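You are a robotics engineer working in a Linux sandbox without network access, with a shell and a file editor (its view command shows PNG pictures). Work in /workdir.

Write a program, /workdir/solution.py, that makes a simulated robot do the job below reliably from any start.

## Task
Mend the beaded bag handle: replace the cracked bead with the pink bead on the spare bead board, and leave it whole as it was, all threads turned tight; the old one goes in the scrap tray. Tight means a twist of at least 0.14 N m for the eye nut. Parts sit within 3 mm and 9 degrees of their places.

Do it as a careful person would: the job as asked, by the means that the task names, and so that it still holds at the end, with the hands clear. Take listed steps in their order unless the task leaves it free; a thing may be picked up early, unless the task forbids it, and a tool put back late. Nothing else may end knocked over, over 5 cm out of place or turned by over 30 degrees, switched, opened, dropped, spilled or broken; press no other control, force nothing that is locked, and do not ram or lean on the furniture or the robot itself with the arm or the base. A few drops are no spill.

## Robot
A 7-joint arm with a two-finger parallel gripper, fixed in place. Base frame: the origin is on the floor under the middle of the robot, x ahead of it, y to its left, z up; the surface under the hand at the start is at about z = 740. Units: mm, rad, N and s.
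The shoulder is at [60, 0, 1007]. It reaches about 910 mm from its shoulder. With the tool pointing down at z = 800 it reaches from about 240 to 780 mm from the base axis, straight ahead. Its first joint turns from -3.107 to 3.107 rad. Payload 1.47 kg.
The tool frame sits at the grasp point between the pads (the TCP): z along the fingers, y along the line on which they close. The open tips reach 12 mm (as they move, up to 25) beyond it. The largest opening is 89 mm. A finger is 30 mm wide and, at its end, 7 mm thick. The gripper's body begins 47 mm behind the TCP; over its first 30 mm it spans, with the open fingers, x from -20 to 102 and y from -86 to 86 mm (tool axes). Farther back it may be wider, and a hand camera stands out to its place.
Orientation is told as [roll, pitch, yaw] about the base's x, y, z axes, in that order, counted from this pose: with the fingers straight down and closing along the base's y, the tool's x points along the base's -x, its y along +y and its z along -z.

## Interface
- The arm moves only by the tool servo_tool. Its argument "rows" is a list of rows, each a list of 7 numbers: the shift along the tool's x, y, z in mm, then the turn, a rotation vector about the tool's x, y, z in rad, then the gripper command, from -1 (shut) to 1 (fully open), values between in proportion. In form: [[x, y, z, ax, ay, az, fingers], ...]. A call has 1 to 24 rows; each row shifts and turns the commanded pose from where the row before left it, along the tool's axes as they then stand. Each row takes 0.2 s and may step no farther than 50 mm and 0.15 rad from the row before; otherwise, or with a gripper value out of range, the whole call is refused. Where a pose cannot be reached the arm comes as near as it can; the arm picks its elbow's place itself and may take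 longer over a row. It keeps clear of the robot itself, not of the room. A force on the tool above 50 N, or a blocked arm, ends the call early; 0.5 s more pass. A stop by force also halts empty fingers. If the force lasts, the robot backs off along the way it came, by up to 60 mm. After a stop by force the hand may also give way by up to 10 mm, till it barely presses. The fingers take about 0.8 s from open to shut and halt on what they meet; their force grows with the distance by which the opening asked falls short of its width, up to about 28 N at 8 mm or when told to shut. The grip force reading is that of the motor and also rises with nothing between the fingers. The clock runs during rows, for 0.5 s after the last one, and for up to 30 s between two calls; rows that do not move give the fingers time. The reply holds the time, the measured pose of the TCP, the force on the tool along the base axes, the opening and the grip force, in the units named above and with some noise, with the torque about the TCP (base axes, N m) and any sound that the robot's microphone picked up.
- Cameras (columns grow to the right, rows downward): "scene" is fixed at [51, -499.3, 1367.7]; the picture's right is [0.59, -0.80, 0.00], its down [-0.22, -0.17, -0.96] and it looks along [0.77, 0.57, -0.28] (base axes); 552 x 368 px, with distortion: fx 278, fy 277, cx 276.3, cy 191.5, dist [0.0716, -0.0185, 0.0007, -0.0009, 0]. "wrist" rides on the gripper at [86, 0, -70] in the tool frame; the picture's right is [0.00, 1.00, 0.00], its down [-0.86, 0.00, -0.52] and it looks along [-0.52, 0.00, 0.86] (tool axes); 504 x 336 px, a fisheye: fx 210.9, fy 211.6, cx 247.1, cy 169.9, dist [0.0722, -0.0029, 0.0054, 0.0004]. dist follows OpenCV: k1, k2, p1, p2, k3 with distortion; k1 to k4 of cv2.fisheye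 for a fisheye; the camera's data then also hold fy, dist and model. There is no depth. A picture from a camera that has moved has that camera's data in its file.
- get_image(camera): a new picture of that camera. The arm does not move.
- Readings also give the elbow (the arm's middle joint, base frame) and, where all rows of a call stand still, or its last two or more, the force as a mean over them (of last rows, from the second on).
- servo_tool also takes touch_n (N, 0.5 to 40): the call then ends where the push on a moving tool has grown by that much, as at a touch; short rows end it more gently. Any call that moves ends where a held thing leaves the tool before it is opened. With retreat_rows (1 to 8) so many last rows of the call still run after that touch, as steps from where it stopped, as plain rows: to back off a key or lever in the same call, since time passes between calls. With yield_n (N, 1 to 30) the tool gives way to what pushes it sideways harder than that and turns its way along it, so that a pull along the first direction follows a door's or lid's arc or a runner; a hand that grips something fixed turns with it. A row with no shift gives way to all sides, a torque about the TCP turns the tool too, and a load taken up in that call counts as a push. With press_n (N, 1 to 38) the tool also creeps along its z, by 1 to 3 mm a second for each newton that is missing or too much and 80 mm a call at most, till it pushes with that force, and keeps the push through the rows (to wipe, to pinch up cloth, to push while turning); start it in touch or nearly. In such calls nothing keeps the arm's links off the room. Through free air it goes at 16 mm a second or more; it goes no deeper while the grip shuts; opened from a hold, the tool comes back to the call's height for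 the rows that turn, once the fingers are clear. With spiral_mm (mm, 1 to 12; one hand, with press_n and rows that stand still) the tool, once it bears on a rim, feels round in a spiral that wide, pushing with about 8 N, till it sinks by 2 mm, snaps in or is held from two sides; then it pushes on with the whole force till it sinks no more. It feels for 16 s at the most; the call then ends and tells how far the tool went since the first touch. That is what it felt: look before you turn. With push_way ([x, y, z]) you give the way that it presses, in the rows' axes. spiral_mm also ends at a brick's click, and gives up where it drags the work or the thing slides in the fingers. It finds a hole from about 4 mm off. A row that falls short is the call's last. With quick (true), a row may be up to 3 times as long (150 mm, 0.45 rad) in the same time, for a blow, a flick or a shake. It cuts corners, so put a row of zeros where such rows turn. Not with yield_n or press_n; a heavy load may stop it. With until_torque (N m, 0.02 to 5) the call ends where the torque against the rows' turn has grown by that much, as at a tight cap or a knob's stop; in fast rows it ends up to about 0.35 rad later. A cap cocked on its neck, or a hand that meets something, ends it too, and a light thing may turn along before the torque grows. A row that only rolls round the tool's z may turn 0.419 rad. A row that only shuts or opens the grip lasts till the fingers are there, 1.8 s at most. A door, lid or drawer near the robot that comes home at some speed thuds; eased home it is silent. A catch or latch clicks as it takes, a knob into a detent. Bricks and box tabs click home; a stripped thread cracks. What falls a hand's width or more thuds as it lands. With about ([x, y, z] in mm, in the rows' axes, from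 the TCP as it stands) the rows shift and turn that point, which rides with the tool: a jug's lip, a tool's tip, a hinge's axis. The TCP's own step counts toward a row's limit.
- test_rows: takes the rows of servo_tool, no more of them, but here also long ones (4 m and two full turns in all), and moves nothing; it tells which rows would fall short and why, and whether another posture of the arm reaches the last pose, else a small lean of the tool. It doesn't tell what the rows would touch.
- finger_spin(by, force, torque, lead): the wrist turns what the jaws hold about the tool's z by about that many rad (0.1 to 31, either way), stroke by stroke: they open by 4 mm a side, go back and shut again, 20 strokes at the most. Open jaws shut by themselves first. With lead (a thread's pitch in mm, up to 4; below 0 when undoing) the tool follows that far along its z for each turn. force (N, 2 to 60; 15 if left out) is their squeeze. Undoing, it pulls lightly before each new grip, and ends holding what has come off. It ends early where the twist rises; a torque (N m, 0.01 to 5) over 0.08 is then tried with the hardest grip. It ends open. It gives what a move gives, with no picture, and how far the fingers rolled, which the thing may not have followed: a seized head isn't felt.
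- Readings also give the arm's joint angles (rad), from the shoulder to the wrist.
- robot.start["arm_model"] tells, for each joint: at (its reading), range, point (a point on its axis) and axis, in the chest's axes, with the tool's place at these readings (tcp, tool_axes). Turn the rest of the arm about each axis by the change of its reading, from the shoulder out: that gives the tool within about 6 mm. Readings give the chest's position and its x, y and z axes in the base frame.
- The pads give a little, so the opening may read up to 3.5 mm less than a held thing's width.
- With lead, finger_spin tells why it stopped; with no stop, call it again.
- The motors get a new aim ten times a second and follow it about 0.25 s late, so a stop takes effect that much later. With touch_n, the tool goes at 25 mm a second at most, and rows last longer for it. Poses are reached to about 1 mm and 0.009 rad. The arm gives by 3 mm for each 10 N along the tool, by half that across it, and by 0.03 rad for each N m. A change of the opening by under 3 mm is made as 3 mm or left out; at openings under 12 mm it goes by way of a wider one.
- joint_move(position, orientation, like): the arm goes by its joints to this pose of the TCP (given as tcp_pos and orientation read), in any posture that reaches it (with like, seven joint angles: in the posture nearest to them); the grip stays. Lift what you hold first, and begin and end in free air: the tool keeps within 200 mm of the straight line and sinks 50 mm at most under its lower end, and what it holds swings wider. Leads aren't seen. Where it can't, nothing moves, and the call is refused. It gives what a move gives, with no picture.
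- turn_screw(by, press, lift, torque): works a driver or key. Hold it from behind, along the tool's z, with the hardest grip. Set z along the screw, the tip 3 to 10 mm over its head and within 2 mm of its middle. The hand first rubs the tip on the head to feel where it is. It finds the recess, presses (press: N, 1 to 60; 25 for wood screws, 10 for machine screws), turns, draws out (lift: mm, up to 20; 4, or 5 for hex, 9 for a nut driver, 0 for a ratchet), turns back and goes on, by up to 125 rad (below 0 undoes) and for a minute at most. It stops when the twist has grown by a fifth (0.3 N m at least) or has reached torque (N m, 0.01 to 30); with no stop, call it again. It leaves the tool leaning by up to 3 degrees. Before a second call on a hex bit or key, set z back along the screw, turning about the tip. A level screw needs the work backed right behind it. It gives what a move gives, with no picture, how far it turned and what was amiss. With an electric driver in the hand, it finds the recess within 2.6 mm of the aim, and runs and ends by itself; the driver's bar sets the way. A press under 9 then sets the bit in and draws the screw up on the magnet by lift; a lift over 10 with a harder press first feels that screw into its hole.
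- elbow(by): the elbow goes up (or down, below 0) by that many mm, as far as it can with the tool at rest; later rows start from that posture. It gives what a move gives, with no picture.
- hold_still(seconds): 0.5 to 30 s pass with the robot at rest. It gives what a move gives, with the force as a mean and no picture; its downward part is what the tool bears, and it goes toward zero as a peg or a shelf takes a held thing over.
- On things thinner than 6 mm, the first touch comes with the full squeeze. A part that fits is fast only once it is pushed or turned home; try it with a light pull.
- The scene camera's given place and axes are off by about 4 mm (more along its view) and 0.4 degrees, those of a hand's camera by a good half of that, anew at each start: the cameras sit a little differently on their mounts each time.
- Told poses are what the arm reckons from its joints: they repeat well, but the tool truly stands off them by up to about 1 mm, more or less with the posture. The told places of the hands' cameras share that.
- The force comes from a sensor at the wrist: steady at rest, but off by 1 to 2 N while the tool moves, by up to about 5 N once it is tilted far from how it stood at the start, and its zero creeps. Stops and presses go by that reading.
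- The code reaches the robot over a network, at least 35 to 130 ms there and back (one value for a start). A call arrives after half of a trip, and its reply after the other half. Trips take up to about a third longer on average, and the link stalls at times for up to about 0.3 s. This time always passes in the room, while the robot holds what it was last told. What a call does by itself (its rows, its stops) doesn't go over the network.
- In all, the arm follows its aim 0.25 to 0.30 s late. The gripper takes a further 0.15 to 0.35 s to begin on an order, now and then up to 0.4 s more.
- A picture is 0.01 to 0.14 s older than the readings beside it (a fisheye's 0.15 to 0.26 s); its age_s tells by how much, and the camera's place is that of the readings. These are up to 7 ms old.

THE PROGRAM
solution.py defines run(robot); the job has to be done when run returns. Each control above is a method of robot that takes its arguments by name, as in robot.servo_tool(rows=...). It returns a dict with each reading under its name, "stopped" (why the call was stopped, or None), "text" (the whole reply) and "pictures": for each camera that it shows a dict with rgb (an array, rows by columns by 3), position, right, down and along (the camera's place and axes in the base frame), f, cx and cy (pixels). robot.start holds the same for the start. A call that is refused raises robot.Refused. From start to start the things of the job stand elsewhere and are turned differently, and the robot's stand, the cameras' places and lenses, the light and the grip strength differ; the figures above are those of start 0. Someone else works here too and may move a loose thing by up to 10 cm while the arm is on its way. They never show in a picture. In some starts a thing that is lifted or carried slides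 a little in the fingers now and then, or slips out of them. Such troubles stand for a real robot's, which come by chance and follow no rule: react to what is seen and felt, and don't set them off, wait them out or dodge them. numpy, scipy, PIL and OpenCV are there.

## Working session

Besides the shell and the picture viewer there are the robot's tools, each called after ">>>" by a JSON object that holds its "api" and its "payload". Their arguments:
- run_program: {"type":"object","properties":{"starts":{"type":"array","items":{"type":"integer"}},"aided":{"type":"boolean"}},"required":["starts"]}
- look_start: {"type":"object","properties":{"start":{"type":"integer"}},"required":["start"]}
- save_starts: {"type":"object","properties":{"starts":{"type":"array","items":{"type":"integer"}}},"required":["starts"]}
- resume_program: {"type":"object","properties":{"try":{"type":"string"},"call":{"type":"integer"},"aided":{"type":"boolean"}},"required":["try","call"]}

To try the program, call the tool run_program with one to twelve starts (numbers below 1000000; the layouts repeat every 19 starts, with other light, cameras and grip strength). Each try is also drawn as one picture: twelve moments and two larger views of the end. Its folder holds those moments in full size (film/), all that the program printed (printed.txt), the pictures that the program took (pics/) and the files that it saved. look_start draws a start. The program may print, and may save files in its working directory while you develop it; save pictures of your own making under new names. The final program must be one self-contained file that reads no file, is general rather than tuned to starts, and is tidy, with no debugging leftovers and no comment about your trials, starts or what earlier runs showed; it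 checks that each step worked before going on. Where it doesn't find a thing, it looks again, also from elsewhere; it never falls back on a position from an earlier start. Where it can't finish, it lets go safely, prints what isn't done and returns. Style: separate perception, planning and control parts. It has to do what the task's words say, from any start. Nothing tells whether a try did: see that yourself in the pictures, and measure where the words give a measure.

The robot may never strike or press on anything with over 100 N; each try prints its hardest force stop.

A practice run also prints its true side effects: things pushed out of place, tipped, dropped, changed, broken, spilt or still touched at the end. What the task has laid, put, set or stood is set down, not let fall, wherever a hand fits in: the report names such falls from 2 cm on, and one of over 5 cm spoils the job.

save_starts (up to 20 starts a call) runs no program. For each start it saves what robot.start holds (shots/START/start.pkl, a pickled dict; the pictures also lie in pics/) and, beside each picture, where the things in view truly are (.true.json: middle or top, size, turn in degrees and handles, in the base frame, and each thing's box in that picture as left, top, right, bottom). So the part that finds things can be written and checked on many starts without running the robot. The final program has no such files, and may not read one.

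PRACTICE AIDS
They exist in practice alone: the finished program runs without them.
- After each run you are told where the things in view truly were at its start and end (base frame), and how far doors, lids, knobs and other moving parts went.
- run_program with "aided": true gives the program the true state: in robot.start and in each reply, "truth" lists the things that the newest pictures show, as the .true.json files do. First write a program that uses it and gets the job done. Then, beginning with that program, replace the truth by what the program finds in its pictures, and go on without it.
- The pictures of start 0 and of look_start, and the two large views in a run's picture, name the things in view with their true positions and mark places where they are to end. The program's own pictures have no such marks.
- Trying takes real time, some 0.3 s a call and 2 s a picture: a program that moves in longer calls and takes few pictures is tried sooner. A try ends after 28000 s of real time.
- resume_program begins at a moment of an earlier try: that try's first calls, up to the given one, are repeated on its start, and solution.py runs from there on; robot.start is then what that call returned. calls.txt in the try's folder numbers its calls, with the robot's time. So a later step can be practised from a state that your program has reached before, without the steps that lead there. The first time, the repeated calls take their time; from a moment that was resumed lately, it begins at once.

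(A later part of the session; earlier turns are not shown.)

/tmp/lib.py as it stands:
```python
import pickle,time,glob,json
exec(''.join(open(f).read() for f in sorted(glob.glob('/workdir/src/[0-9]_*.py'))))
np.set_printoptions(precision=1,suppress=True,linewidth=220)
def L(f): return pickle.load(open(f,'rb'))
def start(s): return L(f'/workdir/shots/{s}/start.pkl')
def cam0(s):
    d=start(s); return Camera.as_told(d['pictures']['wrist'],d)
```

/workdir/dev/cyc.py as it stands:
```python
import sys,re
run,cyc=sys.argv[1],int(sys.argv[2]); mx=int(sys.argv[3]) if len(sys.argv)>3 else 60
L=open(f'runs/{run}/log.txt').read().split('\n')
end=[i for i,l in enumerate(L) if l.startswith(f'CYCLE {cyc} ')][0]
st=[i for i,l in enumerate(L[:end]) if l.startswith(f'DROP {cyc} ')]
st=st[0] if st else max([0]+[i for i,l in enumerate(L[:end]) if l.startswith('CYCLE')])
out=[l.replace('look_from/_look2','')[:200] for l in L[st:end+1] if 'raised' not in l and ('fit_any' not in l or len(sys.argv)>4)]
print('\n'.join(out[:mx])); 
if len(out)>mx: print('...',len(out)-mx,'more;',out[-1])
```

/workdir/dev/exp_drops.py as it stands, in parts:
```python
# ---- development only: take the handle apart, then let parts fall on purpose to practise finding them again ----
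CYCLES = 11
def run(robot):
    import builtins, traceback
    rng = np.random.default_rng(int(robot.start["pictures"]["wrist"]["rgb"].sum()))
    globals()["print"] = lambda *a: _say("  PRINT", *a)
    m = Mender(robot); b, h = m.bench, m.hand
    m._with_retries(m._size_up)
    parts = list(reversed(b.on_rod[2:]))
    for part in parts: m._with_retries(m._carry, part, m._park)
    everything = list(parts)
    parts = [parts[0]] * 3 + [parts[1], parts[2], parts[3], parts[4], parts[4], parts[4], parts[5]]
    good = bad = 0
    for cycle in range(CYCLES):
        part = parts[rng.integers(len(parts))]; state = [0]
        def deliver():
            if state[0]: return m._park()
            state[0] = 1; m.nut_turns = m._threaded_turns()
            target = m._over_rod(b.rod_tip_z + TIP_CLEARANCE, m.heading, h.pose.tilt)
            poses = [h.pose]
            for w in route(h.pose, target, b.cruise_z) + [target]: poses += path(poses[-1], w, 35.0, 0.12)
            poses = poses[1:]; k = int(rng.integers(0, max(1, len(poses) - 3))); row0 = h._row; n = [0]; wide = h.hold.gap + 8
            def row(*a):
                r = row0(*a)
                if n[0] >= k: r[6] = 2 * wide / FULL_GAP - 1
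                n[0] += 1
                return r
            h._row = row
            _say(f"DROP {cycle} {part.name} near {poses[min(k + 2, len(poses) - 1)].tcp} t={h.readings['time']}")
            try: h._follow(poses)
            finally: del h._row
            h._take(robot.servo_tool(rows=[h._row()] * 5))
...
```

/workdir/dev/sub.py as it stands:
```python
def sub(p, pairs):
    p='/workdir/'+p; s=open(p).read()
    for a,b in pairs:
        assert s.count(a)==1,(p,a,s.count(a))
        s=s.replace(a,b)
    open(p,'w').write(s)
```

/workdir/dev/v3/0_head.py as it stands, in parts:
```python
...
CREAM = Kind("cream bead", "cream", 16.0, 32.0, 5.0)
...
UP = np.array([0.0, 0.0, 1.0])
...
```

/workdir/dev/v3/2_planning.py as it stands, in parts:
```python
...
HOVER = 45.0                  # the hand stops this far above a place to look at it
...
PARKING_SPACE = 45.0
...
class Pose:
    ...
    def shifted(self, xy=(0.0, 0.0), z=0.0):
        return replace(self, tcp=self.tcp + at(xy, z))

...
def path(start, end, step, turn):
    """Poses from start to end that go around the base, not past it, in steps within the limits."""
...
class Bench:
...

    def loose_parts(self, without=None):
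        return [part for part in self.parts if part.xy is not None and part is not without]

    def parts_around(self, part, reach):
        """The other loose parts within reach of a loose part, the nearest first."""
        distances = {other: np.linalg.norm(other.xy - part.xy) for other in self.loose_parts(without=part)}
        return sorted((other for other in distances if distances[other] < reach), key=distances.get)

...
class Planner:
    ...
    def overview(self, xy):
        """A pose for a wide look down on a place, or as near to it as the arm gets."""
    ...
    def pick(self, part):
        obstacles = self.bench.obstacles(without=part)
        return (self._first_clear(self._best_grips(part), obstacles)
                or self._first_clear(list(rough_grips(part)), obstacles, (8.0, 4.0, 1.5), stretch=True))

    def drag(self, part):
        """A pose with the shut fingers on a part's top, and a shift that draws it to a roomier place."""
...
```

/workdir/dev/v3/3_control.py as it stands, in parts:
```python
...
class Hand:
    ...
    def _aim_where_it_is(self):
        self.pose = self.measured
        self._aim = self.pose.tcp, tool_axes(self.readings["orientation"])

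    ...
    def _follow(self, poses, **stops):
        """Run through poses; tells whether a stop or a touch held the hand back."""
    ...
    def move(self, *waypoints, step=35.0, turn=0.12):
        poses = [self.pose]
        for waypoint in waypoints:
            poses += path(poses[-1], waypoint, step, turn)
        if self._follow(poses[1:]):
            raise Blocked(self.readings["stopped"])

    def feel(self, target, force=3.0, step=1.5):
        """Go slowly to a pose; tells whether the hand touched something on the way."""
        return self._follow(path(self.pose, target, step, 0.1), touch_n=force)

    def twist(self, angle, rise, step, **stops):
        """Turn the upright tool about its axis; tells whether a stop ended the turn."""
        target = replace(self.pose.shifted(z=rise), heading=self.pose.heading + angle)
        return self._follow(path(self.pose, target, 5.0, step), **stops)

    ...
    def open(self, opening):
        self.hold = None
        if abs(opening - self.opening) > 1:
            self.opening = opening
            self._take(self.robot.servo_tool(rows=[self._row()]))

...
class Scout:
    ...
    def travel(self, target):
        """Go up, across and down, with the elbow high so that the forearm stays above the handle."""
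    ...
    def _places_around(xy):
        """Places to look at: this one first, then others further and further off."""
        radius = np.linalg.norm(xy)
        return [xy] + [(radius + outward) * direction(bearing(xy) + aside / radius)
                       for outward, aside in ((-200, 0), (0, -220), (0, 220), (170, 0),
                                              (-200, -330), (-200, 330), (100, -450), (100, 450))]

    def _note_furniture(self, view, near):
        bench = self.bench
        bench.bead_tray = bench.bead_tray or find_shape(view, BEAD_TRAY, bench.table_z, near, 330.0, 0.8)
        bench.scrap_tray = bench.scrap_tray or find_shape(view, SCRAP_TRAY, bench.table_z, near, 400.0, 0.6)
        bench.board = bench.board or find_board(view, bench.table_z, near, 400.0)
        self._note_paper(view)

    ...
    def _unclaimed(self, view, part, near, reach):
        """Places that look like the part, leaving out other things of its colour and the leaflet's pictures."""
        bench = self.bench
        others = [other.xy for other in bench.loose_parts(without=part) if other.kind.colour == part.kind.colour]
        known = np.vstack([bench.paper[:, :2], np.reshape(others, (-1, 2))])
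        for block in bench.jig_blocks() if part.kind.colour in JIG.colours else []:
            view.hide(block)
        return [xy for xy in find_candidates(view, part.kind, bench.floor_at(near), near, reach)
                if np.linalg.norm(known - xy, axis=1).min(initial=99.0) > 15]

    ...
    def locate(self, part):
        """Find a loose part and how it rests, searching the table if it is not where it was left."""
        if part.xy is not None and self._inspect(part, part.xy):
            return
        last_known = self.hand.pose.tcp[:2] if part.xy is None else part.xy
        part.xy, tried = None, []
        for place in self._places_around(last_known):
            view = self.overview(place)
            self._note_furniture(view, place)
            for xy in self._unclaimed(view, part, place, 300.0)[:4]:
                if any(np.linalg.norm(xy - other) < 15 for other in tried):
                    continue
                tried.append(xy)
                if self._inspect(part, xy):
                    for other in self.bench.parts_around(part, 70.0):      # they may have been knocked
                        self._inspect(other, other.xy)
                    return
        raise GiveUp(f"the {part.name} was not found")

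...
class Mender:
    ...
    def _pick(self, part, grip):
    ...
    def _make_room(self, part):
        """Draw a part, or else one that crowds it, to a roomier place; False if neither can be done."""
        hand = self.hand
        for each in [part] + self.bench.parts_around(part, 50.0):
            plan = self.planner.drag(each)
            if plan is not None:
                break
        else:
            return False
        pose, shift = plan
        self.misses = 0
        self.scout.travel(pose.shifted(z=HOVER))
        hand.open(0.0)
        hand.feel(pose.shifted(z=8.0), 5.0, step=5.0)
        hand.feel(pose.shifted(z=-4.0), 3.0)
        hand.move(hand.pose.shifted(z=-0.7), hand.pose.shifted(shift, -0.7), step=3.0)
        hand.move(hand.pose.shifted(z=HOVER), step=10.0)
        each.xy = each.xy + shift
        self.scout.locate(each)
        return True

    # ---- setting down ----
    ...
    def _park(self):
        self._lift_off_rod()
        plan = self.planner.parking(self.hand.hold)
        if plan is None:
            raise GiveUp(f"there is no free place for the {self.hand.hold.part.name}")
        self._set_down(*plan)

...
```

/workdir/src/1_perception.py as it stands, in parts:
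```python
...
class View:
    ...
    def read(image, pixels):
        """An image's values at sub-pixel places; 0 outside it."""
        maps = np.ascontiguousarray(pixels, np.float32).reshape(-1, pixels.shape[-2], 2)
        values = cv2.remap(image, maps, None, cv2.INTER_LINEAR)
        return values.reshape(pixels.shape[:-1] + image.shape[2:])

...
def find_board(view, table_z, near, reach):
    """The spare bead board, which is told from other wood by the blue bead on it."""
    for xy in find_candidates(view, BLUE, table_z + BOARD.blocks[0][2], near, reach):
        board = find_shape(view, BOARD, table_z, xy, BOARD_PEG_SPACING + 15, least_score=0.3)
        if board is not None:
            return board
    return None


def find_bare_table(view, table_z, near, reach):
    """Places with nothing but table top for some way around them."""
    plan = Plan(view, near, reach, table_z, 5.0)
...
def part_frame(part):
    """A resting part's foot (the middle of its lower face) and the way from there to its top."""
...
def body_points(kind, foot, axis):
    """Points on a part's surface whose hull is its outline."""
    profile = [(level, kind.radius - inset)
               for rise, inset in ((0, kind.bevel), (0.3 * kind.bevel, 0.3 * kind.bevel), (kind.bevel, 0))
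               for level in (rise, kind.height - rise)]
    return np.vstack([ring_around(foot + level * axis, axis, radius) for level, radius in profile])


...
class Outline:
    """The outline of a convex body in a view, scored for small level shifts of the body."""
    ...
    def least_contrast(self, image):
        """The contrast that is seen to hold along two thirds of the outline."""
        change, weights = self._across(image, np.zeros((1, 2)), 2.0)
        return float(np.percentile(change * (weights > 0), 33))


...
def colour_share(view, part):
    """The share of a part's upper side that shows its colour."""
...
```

View /tmp/a.png

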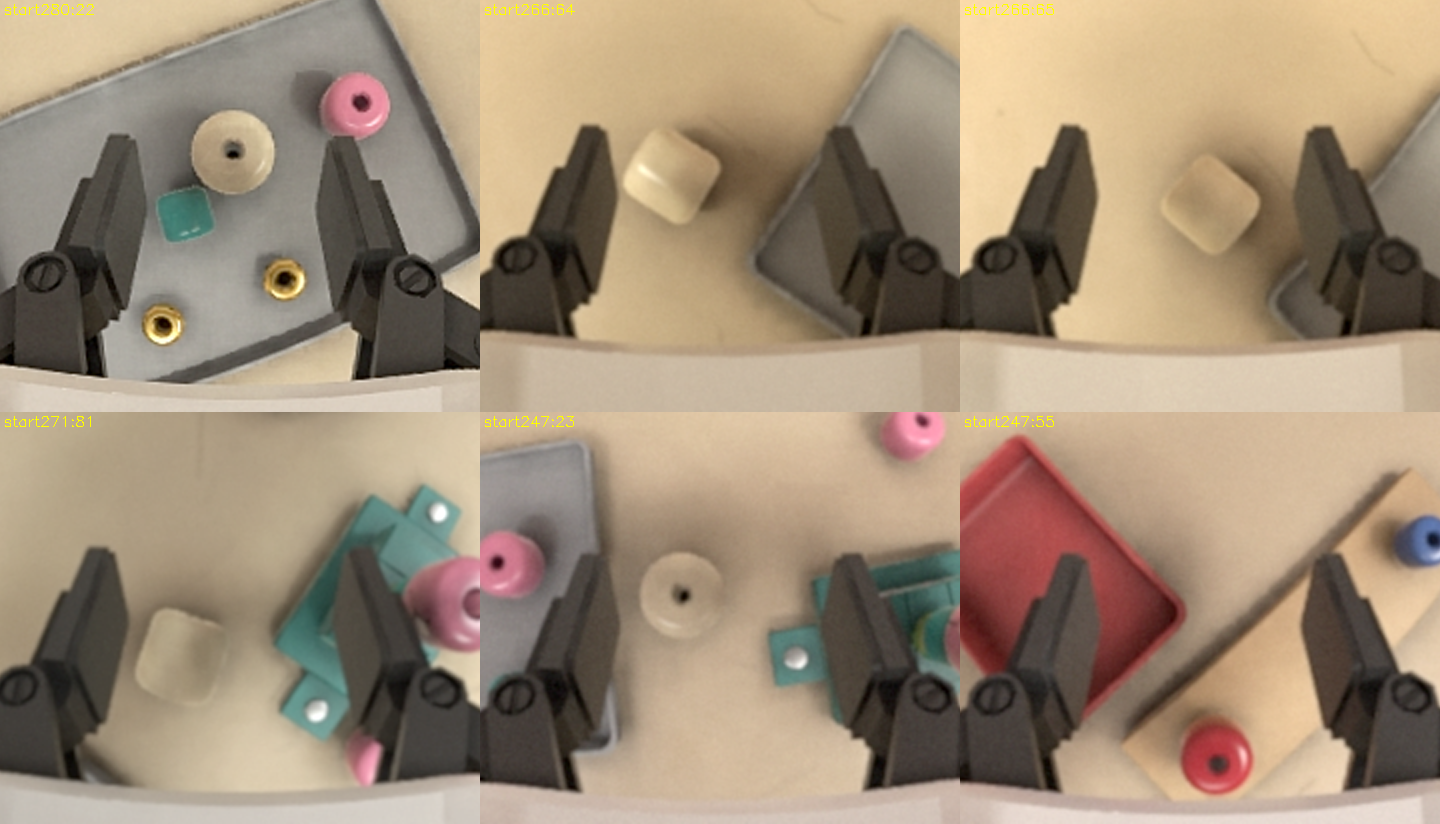

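```bash
cd /workdir && python3 - <<'EOF'
exec(open('dev/sub.py').read())
sub('src/1_perception.py',[
('''            return None
    return best if match > 1.1 and colour_share(view, best) > 0.5 else None
''','''            return None
    if trial.kind is CREAM:            # faint on the table, but paler than what is around it on every side
        match += min(2 * Outline(view, body_points(CREAM, *part_frame(best))).least_contrast(view.light), 0.4) - 0.1
    return best if match > 1.1 and colour_share(view, best) > (0.7 if trial.kind is CREAM else 0.5) else None
'''),
])
sub('src/2_planning.py',[
('''    def loose_parts(self, without=None):''','''    def in_work_area(self, xy):
        """Whether a place is on the table around the jig, and neither too near the robot nor too far off."""
        return np.linalg.norm(xy - self.rod) < 520 and 300 < np.linalg.norm(xy) < 950

    def loose_parts(self, without=None):'''),
])
sub('src/3_control.py',[
('''                if np.linalg.norm(known - xy, axis=1).min(initial=99.0) > 15]''',
 '''                if bench.in_work_area(xy) and np.linalg.norm(known - xy, axis=1).min(initial=99.0) > 15]'''),
('''        for place in self._places_around(last_known):
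            view = self.overview(place)
            self._note_furniture(view, place)
            for xy in self._unclaimed(view, part, place, 300.0)[:4]:''',
'''        for place in [last_known] + self._places_around(self.bench.rod):
            view = self.overview(place)
            self._note_furniture(view, place)
            for xy in self._unclaimed(view, part, place, 300.0)[:4]:'''),
('''                if any(np.linalg.norm(xy - other) < 15 for other in tried):
                    continue''','''                if sum(np.linalg.norm(xy - other) < 15 for other in tried) >= 2:
                    continue'''),
('''        """Draw a part, or else one that crowds it, to a roomier place; False if neither can be done."""
        hand = self.hand
        for each in [part] + self.bench.parts_around(part, 50.0):
            plan = self.planner.drag(each)
            if plan is not None:
                break
        else:
            return False
        pose, shift = plan
        self.misses = 0
        self.scout.travel(pose.shifted(z=HOVER))
        hand.open(0.0)
        hand.feel(pose.shifted(z=8.0), 5.0, step=5.0)
        hand.feel(pose.shifted(z=-4.0), 3.0)
        hand.move(hand.pose.shifted(z=-0.7), hand.pose.shifted(shift, -0.7), step=3.0)
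        hand.move(hand.pose.shifted(z=HOVER), step=10.0)
        each.xy = each.xy + shift
        self.scout.locate(each)
        return True
''','''        """Move a part that crowds this one, or draw either to a roomier place; False if nothing can be done."""
        self.misses = 0
        for other in self.bench.parts_around(part, PARKING_SPACE - 3):
            self.scout.locate(other)
            grip = self.planner.pick(other)
            if grip is not None:
                self._pick(other, grip)
                self._park()
                return True
        for each in [part] + self.bench.parts_around(part, PARKING_SPACE):
            plan = self.planner.drag(each)
            if plan is not None:
                self._drag(each, *plan)
                return True
        return False

    def _drag(self, part, pose, shift):
        """Press lightly on a part's top with the shut fingers, and draw it along."""
        hand = self.hand
        self.scout.travel(pose.shifted(z=HOVER))
        hand.open(0.0)
        hand.feel(pose.shifted(z=8.0), 5.0, step=5.0)
        hand.feel(pose.shifted(z=-4.0), 3.0)
        hand.move(hand.pose.shifted(z=-0.7))
        hand.feel(hand.pose.shifted(shift), 10.0, step=3.0)
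        hand.move(hand.pose.shifted(z=HOVER), step=10.0)
        part.xy = part.xy + shift
        self.scout.locate(part)
'''),
])
EOF
python3 dev/cyc.py 025_start280 1 70
```

```text
DROP 1 teal bead near [ 679.9 -297.8  988.1] t=451.9
  _take STOP None thud
  PRINT setback: the teal bead slipped out of the fingers
LOOK 20 _pinch_on_rod/ t=463.2 tcp=[565.3, -415.9, 974.6] q=[-0.2  0.4 -0.4  1.8 -0.9  0.6  1.5]
  fit_rod_tip [ 566.5 -424.2] 1.38 | truth cracked bead err [ 0.5 -0.2] z 811.0 yaw -134.0 tilt 0
  shut_on False 5.5 of 22.0
LOOK 21 overview/ t=479.7 tcp=[535.2, -359.1, 1049.7] q=[-0.4  0.2 -0.2  1.6 -0.1  1.1  0.5]
LOOK 22 _inspect/ t=488.5 tcp=[753.7, -281.4, 821.2] q=[ 0.   0.9 -0.4  1.4 -0.7  0.5  1.6]
  recognise teal bead [ 772.5 -275.8] floor 743 lying 130 | truth teal bead err [0.5 0.2] z 754.0 yaw 40.0 tilt 90
LOOK 23 _inspect/ t=495.2 tcp=[768.9, -268.4, 820.0] q=[ 0.   1.  -0.4  1.3 -0.7  0.5  1.6]
  recognise teal bead [ 772.2 -275.5] floor 743 lying 130 | truth teal bead err [0.2 0.5] z 754.0 yaw 40.0 tilt 90
LOOK 24 _inspect/ t=502.8 tcp=[761.4, -298.5, 821.7] q=[-0.   1.1 -0.4  1.1 -0.6  0.8  1.6]
  recognise cream bead [ 764.1 -305.3] floor 743 upright -68 | truth cream bead err [0.1 0.7] z 760.0 yaw -117.0 tilt 0
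LOOK 25 _inspect/ t=510.8 tcp=[756.5, -221.4, 817.7] q=[ 0.1  0.8 -0.5  1.6 -0.9  0.2  1.6]
  find_eye_angle 29
  recognise spacer bead [ 761.8 -227. ] floor 743 upright -62 | truth spacer bead err [-0.2  1. ] z 748.0 yaw -114.0 tilt 0
LOOK 26 _inspect/ t=517.1 tcp=[719.7, -259.7, 817.7] q=[ 0.1  0.8 -0.5  1.6 -0.8  0.4  1.7]
  find_eye_angle 133
  recognise spacer bead [ 722.8 -266. ] floor 743 upright -66 | truth spacer bead err [-0.2 -0. ] z 748.0 yaw -117.0 tilt 0
  pick None
  drag teal bead swing -0.00 tilt 0.40 from [ 772.2 -275.5] to [ 751.  -254.3]
  feel True off [ 0.4 -0.6  2.6] F [0.2, -0.1, -0.3]
LOOK 27 _inspect/ t=547.3 tcp=[743.3, -255.8, 820.7] q=[-0.5  0.8  0.1  1.5  1.2  0.5 -1.8]
  recognise teal bead [ 771.5 -276.2] floor 743 lying 130 | truth teal bead err [-1.5 -0.2] z 754.0 yaw 38.0 tilt 90
LOOK 28 _inspect/ t=558.8 tcp=[768.0, -269.3, 820.8] q=[ 0.1  1.  -0.5  1.3 -0.6  0.5  1.5]
  recognise teal bead [ 772.7 -276.3] floor 743 lying 130 | truth teal bead err [-0.3 -0.3] z 754.0 yaw 38.0 tilt 90
  raise_elbow [-0.   1.  -0.4  1.3 -0.8  0.5  1.6] off [ 0.1 -0.1  0.2]
LOOK 29 _inspect/ t=562.1 tcp=[769.6, -269.3, 820.5] q=[-0.   1.  -0.4  1.3 -0.8  0.5  1.6]
  recognise teal bead [ 772.6 -276.3] floor 743 lying 128 | truth teal bead err [-0.4 -0.3] z 754.0 yaw 38.0 tilt 90
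  pick None
  drag teal bead swing -0.00 tilt 0.40 from [ 772.6 -276.3] to [ 751.4 -255.1]
  feel True off [0.1 0.2 2.5] F [0.5, 0.0, 0.1]
LOOK 30 _inspect/ t=595.4 tcp=[743.9, -257.1, 820.5] q=[-0.6  0.8  0.2  1.5  1.1  0.4 -1.7]
  recognise teal bead [ 772.1 -277.4] floor 743 lying 126 | truth teal bead err [-0.9 -0.4] z 754.0 yaw 39.0 tilt 90
LOOK 31 _inspect/ t=607.6 tcp=[769.0, -270.8, 821.0] q=[-0.   1.  -0.4  1.3 -0.7  0.5  1.6]
  recognise teal bead [ 773.6 -276.9] floor 743 lying 130 | truth teal bead err [0.6 0.1] z 754.0 yaw 39.0 tilt 90
LOOK 32 _inspect/ t=610.8 tcp=[770.8, -270.0, 820.7] q=[-0.   1.  -0.4  1.3 -0.7  0.5  1.6]
  recognise teal bead [ 773.6 -277. ] floor 743 lying 130 | truth teal bead err [0.6 0. ] z 754.0 yaw 39.0 tilt 90
  pick None
  drag teal bead swing -0.00 tilt 0.40 from [ 773.6 -277. ] to [ 752.3 -255.8]
  _take STOP stopped in row 8: the force on the tool passed its limit at 50 N (the readings are from after the stop); the commanded pose is now the measured one 
  PRINT setback: stopped in row 8: the force on the tool passed its limit at 50 N (the readings are from after the stop); the commanded pose is now the measured one
LOOK 33 _inspect/ t=642.0 tcp=[770.8, -269.5, 821.1] q=[ 0.   1.  -0.4  1.3 -0.7  0.5  1.6]
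  recognise teal bead [ 775.1 -278.9] floor 743 lying 130 | truth teal bead err [0.1 0.1] z 754.0 yaw 42.0 tilt 90
  pick None
  drag teal bead swing -0.00 tilt 0.40 from [ 775.1 -278.9] to [ 753.8 -257.7]
  feel True off [ 0.7 -0.2  2.6] F [0.3, 0.3, 0.1]
LOOK 34 _inspect/ t=673.9 tcp=[750.2, -250.4, 821.3] q=[ 0.1  0.9 -0.4  1.5 -0.8  0.5  1.6]
  recognise teal bead [ 776.5 -280.2] floor 743 lying 42 | truth teal bead err [-0.5 -0.2] z 754.0 yaw 41.0 tilt 90
LOOK 35 _inspect/ t=679.8 tcp=[772.6, -273.1, 820.9] q=[ 0.   1.  -0.4  1.3 -0.7  0.5  1.5]
  recognise teal bead [ 776.3 -279.7] floor 743 lying 130 | truth teal bead err [-0.7  0.3] z 754.0 yaw 41.0 tilt 90
  raise_elbow [-0.1  1.  -0.2  1.3 -0.9  0.6  1.6] off [0.2 0.4 0.8]
LOOK 36 _inspect/ t=683.2 tcp=[773.0, -272.6, 821.0] q=[-0.1  1.  -0.2  1.3 -0.9  0.6  1.6]
  recognise teal bead [ 776.6 -279.9] floor 743 lying 128 | truth teal bead err [-0.4  0.1] z 754.0 yaw 41.0 tilt 90
  pick None
  drag teal bead swing -0.00 tilt 0.40 from [ 776.6 -279.9] to [ 755.4 -258.6]
  feel True off [ 0.9 -0.2  2.8] F [0.1, 0.3, -0.1]
LOOK 37 _inspect/ t=715.0 tcp=[751.0, -251.6, 821.2] q=[-0.1  0.9 -0.2  1.4 -1.   0.6  1.7]
  recognise teal bead [ 777.7 -281.7] floor 743 lying 42 | truth teal bead err [-0.3  0.3] z 754.0 yaw 42.0 tilt 90
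LOOK 38 _inspect/ t=720.8 tcp=[775.0, -274.9, 821.7] q=[-0.1  1.  -0.2  1.3 -0.9  0.6  1.6]
  recognise teal bead [ 778.  -281.4] floor 743 lying 130 | truth teal bead err [0.  0.6] z 754.0 yaw 42.0 tilt 90
LOOK 39 _inspect/ t=723.1 tcp=[774.9, -275.0, 820.6] q=[-0.1  1.  -0.2  1.3 -0.9  0.6  1.6]
  recognise teal bead [ 777.9 -281.5] floor 743 lying 130 | truth teal bead err [-0.1  0.5] z 754.0 yaw 42.0 tilt 90
  pick None
  drag teal bead swing -0.00 tilt 0.40 from [ 777.9 -281.5] to [ 756.7 -260.3]
  feel True off [0.6 0.  2.9] F [0.4, 0.0, 0.1]
LOOK 40 _inspect/ t=754.5 tcp=[752.0, -254.3, 820.5] q=[-0.1  0.8 -0.3  1.5 -1.1  0.3  1.7]
  recognise teal bead [ 779.2 -282.3] floor 743 lying 44 | truth teal bead err [0.2 0.7] z 754.0 yaw 43.0 tilt 90
LOOK 41 _inspect/ t=760.5 tcp=[775.7, -275.5, 820.6] q=[-0.1  1.  -0.2  1.2 -0.9  0.6  1.6]
  recognise teal bead [ 779.  -282.1] floor 743 lying 132 | truth teal bead err [0.  0.9] z 754.0 yaw 43.0 tilt 90
... 61 more; CYCLE 1 teal bead ok 608 s
```

```bash
cd /workdir && python3 - <<'EOF'
exec(open('dev/sub.py').read())
sub('src/3_control.py',[
('''        hand.move(hand.pose.shifted(z=-0.7))
        hand.feel(hand.pose.shifted(shift), 10.0, step=3.0)
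''','''        hand.stroke(shift, 4.0)
'''),
('''    def twist(self, angle, rise, step, **stops):''','''    def stroke(self, shift, force):
        """Move sideways while pressing down."""
        down = [float(value) for value in -UP @ self.pose.axes]
        with suppress(Blocked):
            self._follow(path(self.pose, self.pose.shifted(shift), 3.0, 0.1), press_n=force, push_way=down)
        self._aim_where_it_is()

    def twist(self, angle, rise, step, **stops):'''),
])
sub('dev/exp_drops.py',[
('CYCLES = 11','CYCLES = 9'),
('parts = [parts[0]] * 3 + [parts[1], parts[2], parts[3], parts[4], parts[4], parts[4], parts[5]]','parts = [parts[0]] * 2 + [parts[1], parts[2], parts[3], parts[4], parts[4], parts[4], parts[4], parts[5]]'),
('            state[0] = 1; ','            m.misses = 2 * (cycle % 3 == 0); state[0] = 1; '),
])
EOF
dev/build.sh debug dev/exp_drops.py
```

```text
1980 solution.py
```

>>> {"api": "run_program", "payload": {"starts": [285,290,297,299], "aided": true}}

```text
start 285: the program ran to its end; ended at 1185 s after 726 calls; force stops 0; side effects: handle nut was dropped, not set down; picture: runs/026_start285/film.png
truly, at the start (base frame, mm): teal bead middle [650.0, 250.0, 789.0], turned -90.0 degrees; pink bead middle [742.0, 227.0, 752.0], turned 34.0 degrees; cream bead middle [650.0, 250.0, 848.0], turned -90.0 degrees; pink bead middle [650.0, 250.0, 885.0], turned -90.0 degrees; teal bead middle [650.0, 250.0, 907.0], turned -90.0 degrees; eye nut middle [650.0, 250.0, 935.0], turned -90.0 degrees; cracked bead middle [650.0, 250.0, 811.0], turned -90.0 degrees; scrap tray top [758.0, 93.0, 744.0], turned -176.0 degrees
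truly, at the end (base frame, mm): teal bead middle [650.0, 250.0, 789.0], turned -90.0 degrees; pink bead middle [742.0, 227.0, 752.0], turned 34.0 degrees; cream bead middle [648.0, 477.0, 760.0], turned -95.0 degrees; spacer bead middle [703.0, 478.0, 748.0], turned 51.0 degrees; pink bead middle [704.0, 423.0, 756.0], turned -80.0 degrees; teal bead middle [794.0, 329.0, 750.0], turned 45.0 degrees; eye nut middle [551.0, 211.0, 758.0], turned 155.0 degrees; cracked bead middle [650.0, 250.0, 811.0], turned -90.0 degrees; scrap tray top [758.0, 93.0, 744.0], turned -176.0 degrees; bead tray middle [690.0, 490.0, 746.0], turned -90.0 degrees; handle rod middle [650.0, 250.0, 839.0], turned -90.0 degrees; leaflet middle [967.0, 307.0, 873.0], turned -92.0 degrees; scrap tray middle [758.0, 93.0, 752.0], turned -176.0 degrees; red bead middle [660.0, 80.0, 764.0], turned -90.0 degrees
good 8 bad 1

start 290: the program ran to its end; ended at 1528 s after 982 calls; force stops 0; side effects: none; picture: runs/026_start290/film.png
truly, at the start (base frame, mm): teal bead middle [550.0, 150.0, 789.0], turned -90.0 degrees; pink bead middle [516.0, 204.0, 752.0], turned 27.0 degrees; cream bead middle [550.0, 150.0, 848.0], turned -90.0 degrees; pink bead middle [550.0, 150.0, 885.0], turned -90.0 degrees; teal bead middle [550.0, 150.0, 907.0], turned -90.0 degrees; eye nut middle [550.0, 150.0, 935.0], turned -90.0 degrees; cracked bead middle [550.0, 150.0, 811.0], turned -90.0 degrees; scrap tray top [659.0, 35.0, 744.0], turned -106.0 degrees; bead tray middle [590.0, 390.0, 746.0], turned -90.0 degrees; red bead middle [560.0, -20.0, 764.0], turned -90.0 degrees
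truly, at the end (base frame, mm): teal bead middle [550.0, 150.0, 789.0], turned -90.0 degrees; pink bead middle [511.0, 208.0, 752.0], turned 25.0 degrees; spacer bead middle [622.0, 431.0, 748.0], turned -81.0 degrees; cream bead middle [549.0, 404.0, 760.0], turned 43.0 degrees; pink bead middle [551.0, 350.0, 756.0], turned -137.0 degrees; teal bead middle [633.0, 320.0, 754.0], turned -89.0 degrees; eye nut middle [547.0, 299.0, 762.0], turned -168.0 degrees; cracked bead middle [550.0, 150.0, 811.0], turned -90.0 degrees; scrap tray top [659.0, 35.0, 744.0], turned -106.0 degrees; bead tray middle [592.0, 391.0, 746.0], turned -89.0 degrees; handle rod middle [550.0, 150.0, 839.0], turned -90.0 degrees; leaflet middle [887.0, 174.0, 873.0], turned -87.0 degrees; scrap tray middle [659.0, 35.0, 752.0], turned -106.0 degrees; red bead middle [560.0, -20.0, 764.0], turned -90.0 degrees; spare bead board middle [560.0, -80.0, 751.0], turned -90.0 degrees
good 9 bad 0

start 297: the program ran to its end; ended at 1607 s after 1005 calls; force stops 0; side effects: none; picture: runs/026_start297/film.png
truly, at the start (base frame, mm): teal bead middle [550.0, 100.0, 789.0], turned -90.0 degrees; pink bead middle [491.0, -10.0, 752.0], turned -42.0 degrees; cream bead middle [550.0, 100.0, 848.0], turned -90.0 degrees; pink bead middle [550.0, 100.0, 885.0], turned -90.0 degrees; teal bead middle [550.0, 100.0, 907.0], turned -90.0 degrees; eye nut middle [550.0, 100.0, 935.0], turned -90.0 degrees; cracked bead middle [550.0, 100.0, 811.0], turned -90.0 degrees; scrap tray top [670.0, -130.0, 744.0], turned -90.0 degrees; blue bead middle [560.0, -190.0, 762.0], turned -90.0 degrees; red bead middle [560.0, -70.0, 764.0], turned -90.0 degrees; spare bead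 board middle [560.0, -130.0, 751.0], turned -90.0 degrees
truly, at the end (base frame, mm): teal bead middle [550.0, 101.0, 789.0], turned -80.0 degrees; pink bead middle [491.0, -10.0, 752.0], turned -42.0 degrees; spacer bead middle [562.0, 367.0, 748.0], turned -76.0 degrees; cream bead middle [604.0, 339.0, 760.0], turned 144.0 degrees; spacer bead middle [549.0, 312.0, 748.0], turned 30.0 degrees; pink bead middle [620.0, 285.0, 756.0], turned -85.0 degrees; teal bead middle [693.0, 447.0, 750.0], turned -92.0 degrees; eye nut middle [549.0, 257.0, 762.0], turned -21.0 degrees; cracked bead middle [550.0, 101.0, 811.0], turned -90.0 degrees; scrap tray top [670.0, -130.0, 744.0], turned -90.0 degrees; handle rod middle [550.0, 100.0, 839.0], turned -90.0 degrees; bead tray middle [590.0, 340.0, 746.0], turned -90.0 degrees; leaflet middle [825.0, 261.0, 873.0], turned -87.0 degrees; red bead middle [560.0, -70.0, 764.0], turned -90.0 degrees
good 8 bad 1

start 299: the program ran to its end; ended at 1612 s after 1009 calls; force stops 0; side effects: none; picture: runs/026_start299/film.png
truly, at the start (base frame, mm): pink bead middle [403.0, -503.0, 752.0], turned 151.0 degrees; cream bead middle [566.0, -424.0, 848.0], turned -135.0 degrees; pink bead middle [566.0, -424.0, 885.0], turned -135.0 degrees; teal bead middle [566.0, -424.0, 907.0], turned -135.0 degrees; eye nut middle [566.0, -424.0, 935.0], turned -135.0 degrees; cracked bead middle [566.0, -424.0, 811.0], turned -135.0 degrees; scrap tray top [508.0, -636.0, 744.0], turned 62.0 degrees
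truly, at the end (base frame, mm): teal bead middle [566.0, -424.0, 789.0], turned -135.0 degrees; pink bead middle [403.0, -503.0, 752.0], turned 151.0 degrees; cream bead middle [765.0, -302.0, 760.0], turned 60.0 degrees; spacer bead middle [716.0, -273.0, 748.0], turned -103.0 degrees; pink bead middle [716.0, -331.0, 756.0], turned -112.0 degrees; teal bead middle [676.0, -298.0, 754.0], turned -121.0 degrees; eye nut middle [488.0, -363.0, 758.0], turned 98.0 degrees; cracked bead middle [566.0, -424.0, 811.0], turned -135.0 degrees; scrap tray top [508.0, -636.0, 744.0], turned 62.0 degrees; bead tray middle [763.0, -283.0, 746.0], turned -135.0 degrees; handle rod middle [566.0, -424.0, 839.0], turned -135.0 degrees; leaflet middle [862.0, -568.0, 873.0], turned -143.0 degrees; red bead middle [453.0, -552.0, 764.0], turned -135.0 degrees; scrap tray middle [508.0, -636.0, 752.0], turned 62.0 degrees; spare bead board middle [410.0, -594.0, 751.0], turned -135.0 degrees
good 9 bad 0
```

```bash
cd /workdir; grep -H "CYCLE" runs/026_*/log.txt | cut -c6-150; grep -H "drag\|PRINT" runs/026_*/log.txt | cut -c6-140 | grep -v slipped
```

```text
026_start285/log.txt:CYCLE 0 spacer bead ok 136 s
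026_start285/log.txt:CYCLE 1 eye nut ok 79 s
026_start285/log.txt:CYCLE 2 teal bead FAILED GiveUp('the hand cannot get at the teal bead') 
026_start285/log.txt:CYCLE 3 eye nut ok 109 s
026_start285/log.txt:CYCLE 4 spacer bead ok 100 s
026_start285/log.txt:CYCLE 5 cream bead ok 82 s
026_start285/log.txt:CYCLE 6 eye nut ok 113 s
026_start285/log.txt:CYCLE 7 eye nut ok 76 s
026_start285/log.txt:CYCLE 8 spacer bead ok 86 s
026_start290/log.txt:CYCLE 0 teal bead ok 143 s
026_start290/log.txt:CYCLE 1 spacer bead ok 103 s
026_start290/log.txt:CYCLE 2 pink bead ok 148 s
026_start290/log.txt:CYCLE 3 cream bead ok 127 s
026_start290/log.txt:CYCLE 4 cream bead ok 125 s
026_start290/log.txt:CYCLE 5 cream bead ok 125 s
026_start290/log.txt:CYCLE 6 spacer bead ok 123 s
026_start290/log.txt:CYCLE 7 cream bead ok 138 s
026_start290/log.txt:CYCLE 8 teal bead ok 178 s
026_start297/log.txt:CYCLE 0 spacer bead ok 148 s
026_start297/log.txt:CYCLE 1 cream bead ok 192 s
026_start297/log.txt:CYCLE 2 eye nut ok 83 s
026_start297/log.txt:CYCLE 3 cream bead ok 223 s
026_start297/log.txt:CYCLE 4 eye nut ok 160 s
026_start297/log.txt:CYCLE 5 cream bead ok 116 s
026_start297/log.txt:CYCLE 6 cream bead ok 137 s
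026_start297/log.txt:CYCLE 7 cream bead ok 128 s
026_start297/log.txt:CYCLE 8 teal bead FAILED GiveUp('the teal bead was not found') 
026_start299/log.txt:CYCLE 0 teal bead ok 182 s
026_start299/log.txt:CYCLE 1 spacer bead ok 81 s
026_start299/log.txt:CYCLE 2 eye nut ok 83 s
026_start299/log.txt:CYCLE 3 eye nut ok 251 s
026_start299/log.txt:CYCLE 4 cream bead ok 154 s
026_start299/log.txt:CYCLE 5 spacer bead ok 110 s
026_start299/log.txt:CYCLE 6 eye nut ok 202 s
026_start299/log.txt:CYCLE 7 eye nut ok 78 s
026_start299/log.txt:CYCLE 8 pink bead ok 152 s
026_start285/log.txt:  drag teal bead None
026_start285/log.txt:  drag eye nut swing 0.45 tilt 0.00 from [593.5 229.8] to [563.5 229.8]
026_start285/log.txt:  drag eye nut swing 0.30 tilt 0.00 from [553.1 209.3] to [574.3 230.5]
026_start290/log.txt:  drag spacer bead swing -0.30 tilt 0.40 from [765.4 315.2] to [736.4 307.5]
026_start297/log.txt:  drag cream bead swing -0.00 tilt 0.00 from [463.7 271.5] to [463.7 301.5]
026_start299/log.txt:  drag teal bead swing -0.00 tilt 0.00 from [597.1  82.4] to [627.1  82.4]
026_start299/log.txt:  drag eye nut swing 0.30 tilt 0.00 from [ 455.1 -357.8] to [ 485.1 -357.8]
026_start299/log.txt:  drag eye nut swing -0.00 tilt 0.00 from [ 371.1 -331.9] to [ 401.1 -331.9]
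```

```bash
cd /workdir && python3 dev/cyc.py 026_start285 2 30; echo; python3 dev/cyc.py 026_start297 8 40 x; grep -h -A5 " drag [ecst]" runs/026_*/log.txt | cut -c1-150 | grep -v "LOOK\|fit_any\|eye_angle"
```

```text
DROP 2 teal bead near [648.6 311.5 988.9] t=563.5
  _take STOP None thud
  PRINT setback: the teal bead slipped out of the fingers
LOOK 30 _pinch_on_rod/ t=575.7 tcp=[643.3, 252.6, 975.5] q=[ 1.   0.3 -0.5  1.8 -0.8  0.7  1.6]
  fit_rod_tip [650.8 250. ] 1.23 | truth cracked bead err [ 0.8 -0. ] z 811.0 yaw -90.0 tilt 0
  shut_on False 5.6 of 22.0
LOOK 31 overview/ t=591.4 tcp=[578.3, 257.6, 1050.5] q=[ 0.8  0.2 -0.3  1.7 -0.1  1.1  0.6]
LOOK 32 _inspect/ t=599.1 tcp=[773.9, 325.7, 816.9] q=[ 0.8  1.1 -0.5  1.1 -0.4  0.6  1.4]
  recognise teal bead [794.6 329.3] floor 740 lying 134 | truth teal bead err [0.6 0.3] z 750.0 yaw 45.0 tilt 90
LOOK 33 _inspect/ t=601.8 tcp=[788.2, 332.1, 816.9] q=[ 0.8  1.2 -0.5  0.9 -0.4  0.7  1.4]
  recognise teal bead [794.8 329.1] floor 740 lying 136 | truth teal bead err [0.8 0.1] z 750.0 yaw 45.0 tilt 90
  pick None
  drag teal bead None
CYCLE 2 teal bead FAILED GiveUp('the hand cannot get at the teal bead') 

DROP 8 teal bead near [597.4 409.1 988.8] t=1519.1
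  _take STOP None thud
  PRINT setback: the teal bead slipped out of the fingers
LOOK 100 _pinch_on_rod/ t=1531.3 tcp=[544.4, 104.8, 975.2] q=[ 0.7 -0.1 -0.3  2.3 -1.1  0.8  1.8]
  fit_rod_tip [550.1  99.9] 1.21 | truth teal bead err [ 0.1 -0.1] z 789.0 yaw -80.0 tilt 0
  shut_on False 5.6 of 22.0
  raise_elbow [ 0.9 -0.3 -0.5  2.2 -0.4  1.1  0.8] off [ 0.1  0.6 -0.4]
LOOK 101 overview/ t=1548.3 tcp=[481.5, 121.7, 1049.7] q=[ 0.9 -0.3 -0.5  2.2 -0.4  1.1  0.8]
LOOK 102 overview/ t=1550.5 tcp=[488.4, 117.6, 1049.8] q=[ 0.9 -0.3 -0.5  2.2 -0.4  1.1  0.8]
  raise_elbow [ 0.7 -0.6 -0.2  2.4 -0.3  1.2  0.9] off [ 0.3  0.3 -0.1]
LOOK 103 overview/ t=1555.1 tcp=[409.9, 103.4, 1050.1] q=[ 0.7 -0.6 -0.2  2.4 -0.3  1.2  0.9]
  raise_elbow [ 0.5 -0.4 -0.5  2.2 -0.4  1.1  0.8] off [-0.5  0.1  0.7]
LOOK 104 overview/ t=1560.3 tcp=[495.1, -78.4, 1050.7] q=[ 0.5 -0.4 -0.5  2.2 -0.4  1.1  0.8]
LOOK 105 overview/ t=1565.5 tcp=[405.6, 295.3, 1049.7] q=[ 0.9 -0.2 -0.1  2.1 -0.2  1.1  0.8]
LOOK 106 overview/ t=1570.4 tcp=[655.6, 148.1, 1049.9] q=[ 0.6  0.3 -0.3  1.5 -0.   1.1  0.5]
  raise_elbow [ 0.2 -0.6 -0.4  2.4 -0.4  1.2  0.8] off [-0.2  0.8 -0.7]
LOOK 107 overview/ t=1577.1 tcp=[397.6, -141.3, 1049.5] q=[ 0.2 -0.6 -0.4  2.4 -0.4  1.2  0.8]
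LOOK 108 overview/ t=1583.0 tcp=[283.9, 313.6, 1049.6] q=[ 0.8 -0.5  0.2  2.3 -0.1  1.1  0.7]
LOOK 109 overview/ t=1591.5 tcp=[504.4, -328.3, 1048.3] q=[-0.   0.1 -0.6  1.8 -0.1  1.   0.5]
LOOK 110 overview/ t=1600.6 tcp=[307.8, 516.5, 1049.4] q=[ 0.9  0.2  0.3  1.7 -0.2  1.1  0.8]
CYCLE 8 teal bead FAILED GiveUp('the teal bead was not found') 
  drag teal bead None
  _carry raised GiveUp('the hand cannot get at the teal bead')
CYCLE 2 teal bead FAILED GiveUp('the hand cannot get at the teal bead') 
   true place [{'name': 'teal bead', 'centre': [794.0, 329.0, 750.0], 'size': [22.0, 21.0, 20.0], 'yaw': 45.0, 'tilt': 90, 'foot_top_z': [737.0, 764.0
--
  drag eye nut swing 0.45 tilt 0.00 from [593.5 229.8] to [563.5 229.8]
  feel True off [0.6 0.4 3.6] F [0.0, -0.1, -0.2]
--
  drag eye nut swing 0.30 tilt 0.00 from [553.1 209.3] to [574.3 230.5]
  feel True off [ 0.2 -0.2  3.4] F [-0.7, -0.3, 0.3]
--
  drag spacer bead swing -0.30 tilt 0.40 from [765.4 315.2] to [736.4 307.5]
  feel True off [0.2 0.6 8.8] F [0.2, -0.6, -0.2]
  feel True off [-0.4  0.1 16. ] F [-0.2, -0.8, -0.1]
--
  drag cream bead swing -0.00 tilt 0.00 from [463.7 271.5] to [463.7 301.5]
  feel True off [-0.1 -0.5  2.2] F [-0.1, -0.4, 0.9]
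  recognise cream bead [463.7 301.3] floor 740 lying 18 | truth cream bead err [0.7 0.3] z 755.0 yaw -72.0 tilt 90
--
  drag teal bead swing -0.00 tilt 0.00 from [597.1  82.4] to [627.1  82.4]
  raise_elbow [-0.6  0.3  0.9  1.7 -0.3  1.3  0.2] off [ 0.3 -0.5  0.4]
  feel True off [0.3 0.2 2.7] F [-0.7, 0.3, 1.1]
  recognise teal bead [611.1  85.4] floor 739 lying 102 | truth teal bead err [ 0.1 -0.6] z 750.0 yaw -169.0 tilt 90
--
  drag eye nut swing 0.30 tilt 0.00 from [ 455.1 -357.8] to [ 485.1 -357.8]
  feel True off [-0.4 -0.2  3.1] F [-1.0, -0.4, 0.6]
--
  drag eye nut swing -0.00 tilt 0.00 from [ 371.1 -331.9] to [ 401.1 -331.9]
  feel True off [ 0.6 -0.1  3. ] F [-1.2, -0.2, -0.8]
```

```bash
cd /workdir && python3 dev/show.py /tmp/a.png 2 1.6 - 026_start297:105,110 026_start285:31,33;  grep -h -A9 " drag [es]" runs/026_*/log.txt | cut -c1-150 | grep  "drag\|recognise"
```

```text
  drag eye nut swing 0.45 tilt 0.00 from [593.5 229.8] to [563.5 229.8]
  recognise eye nut [567.8 230.6] floor 740 upright 156 | truth eye nut err [ 0.8 -0.4] z 758.0 yaw 156.0 tilt 0
  drag eye nut swing 0.30 tilt 0.00 from [553.1 209.3] to [574.3 230.5]
  recognise eye nut [573.5 228.6] floor 740 upright 142 | truth eye nut err [ 0.5 -0.4] z 758.0 yaw 143.0 tilt 0
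  drag spacer bead swing -0.30 tilt 0.40 from [765.4 315.2] to [736.4 307.5]
  recognise spacer bead [764.4 315.2] floor 740 upright -26 | truth spacer bead err [0.4 0.2] z 744.0 yaw -106.0 tilt 0
  drag eye nut swing 0.30 tilt 0.00 from [ 455.1 -357.8] to [ 485.1 -357.8]
  recognise eye nut [ 482.5 -358.8] floor 739 lying 200 | truth eye nut err [10.5  2.2] z 751.0 yaw 108.0 tilt 90
  drag eye nut swing -0.00 tilt 0.00 from [ 371.1 -331.9] to [ 401.1 -331.9]
  recognise eye nut [ 400.2 -332.3] floor 739 lying 24 | truth eye nut err [-9.8 -4.3] z 751.0 yaw -67.0 tilt 90
```

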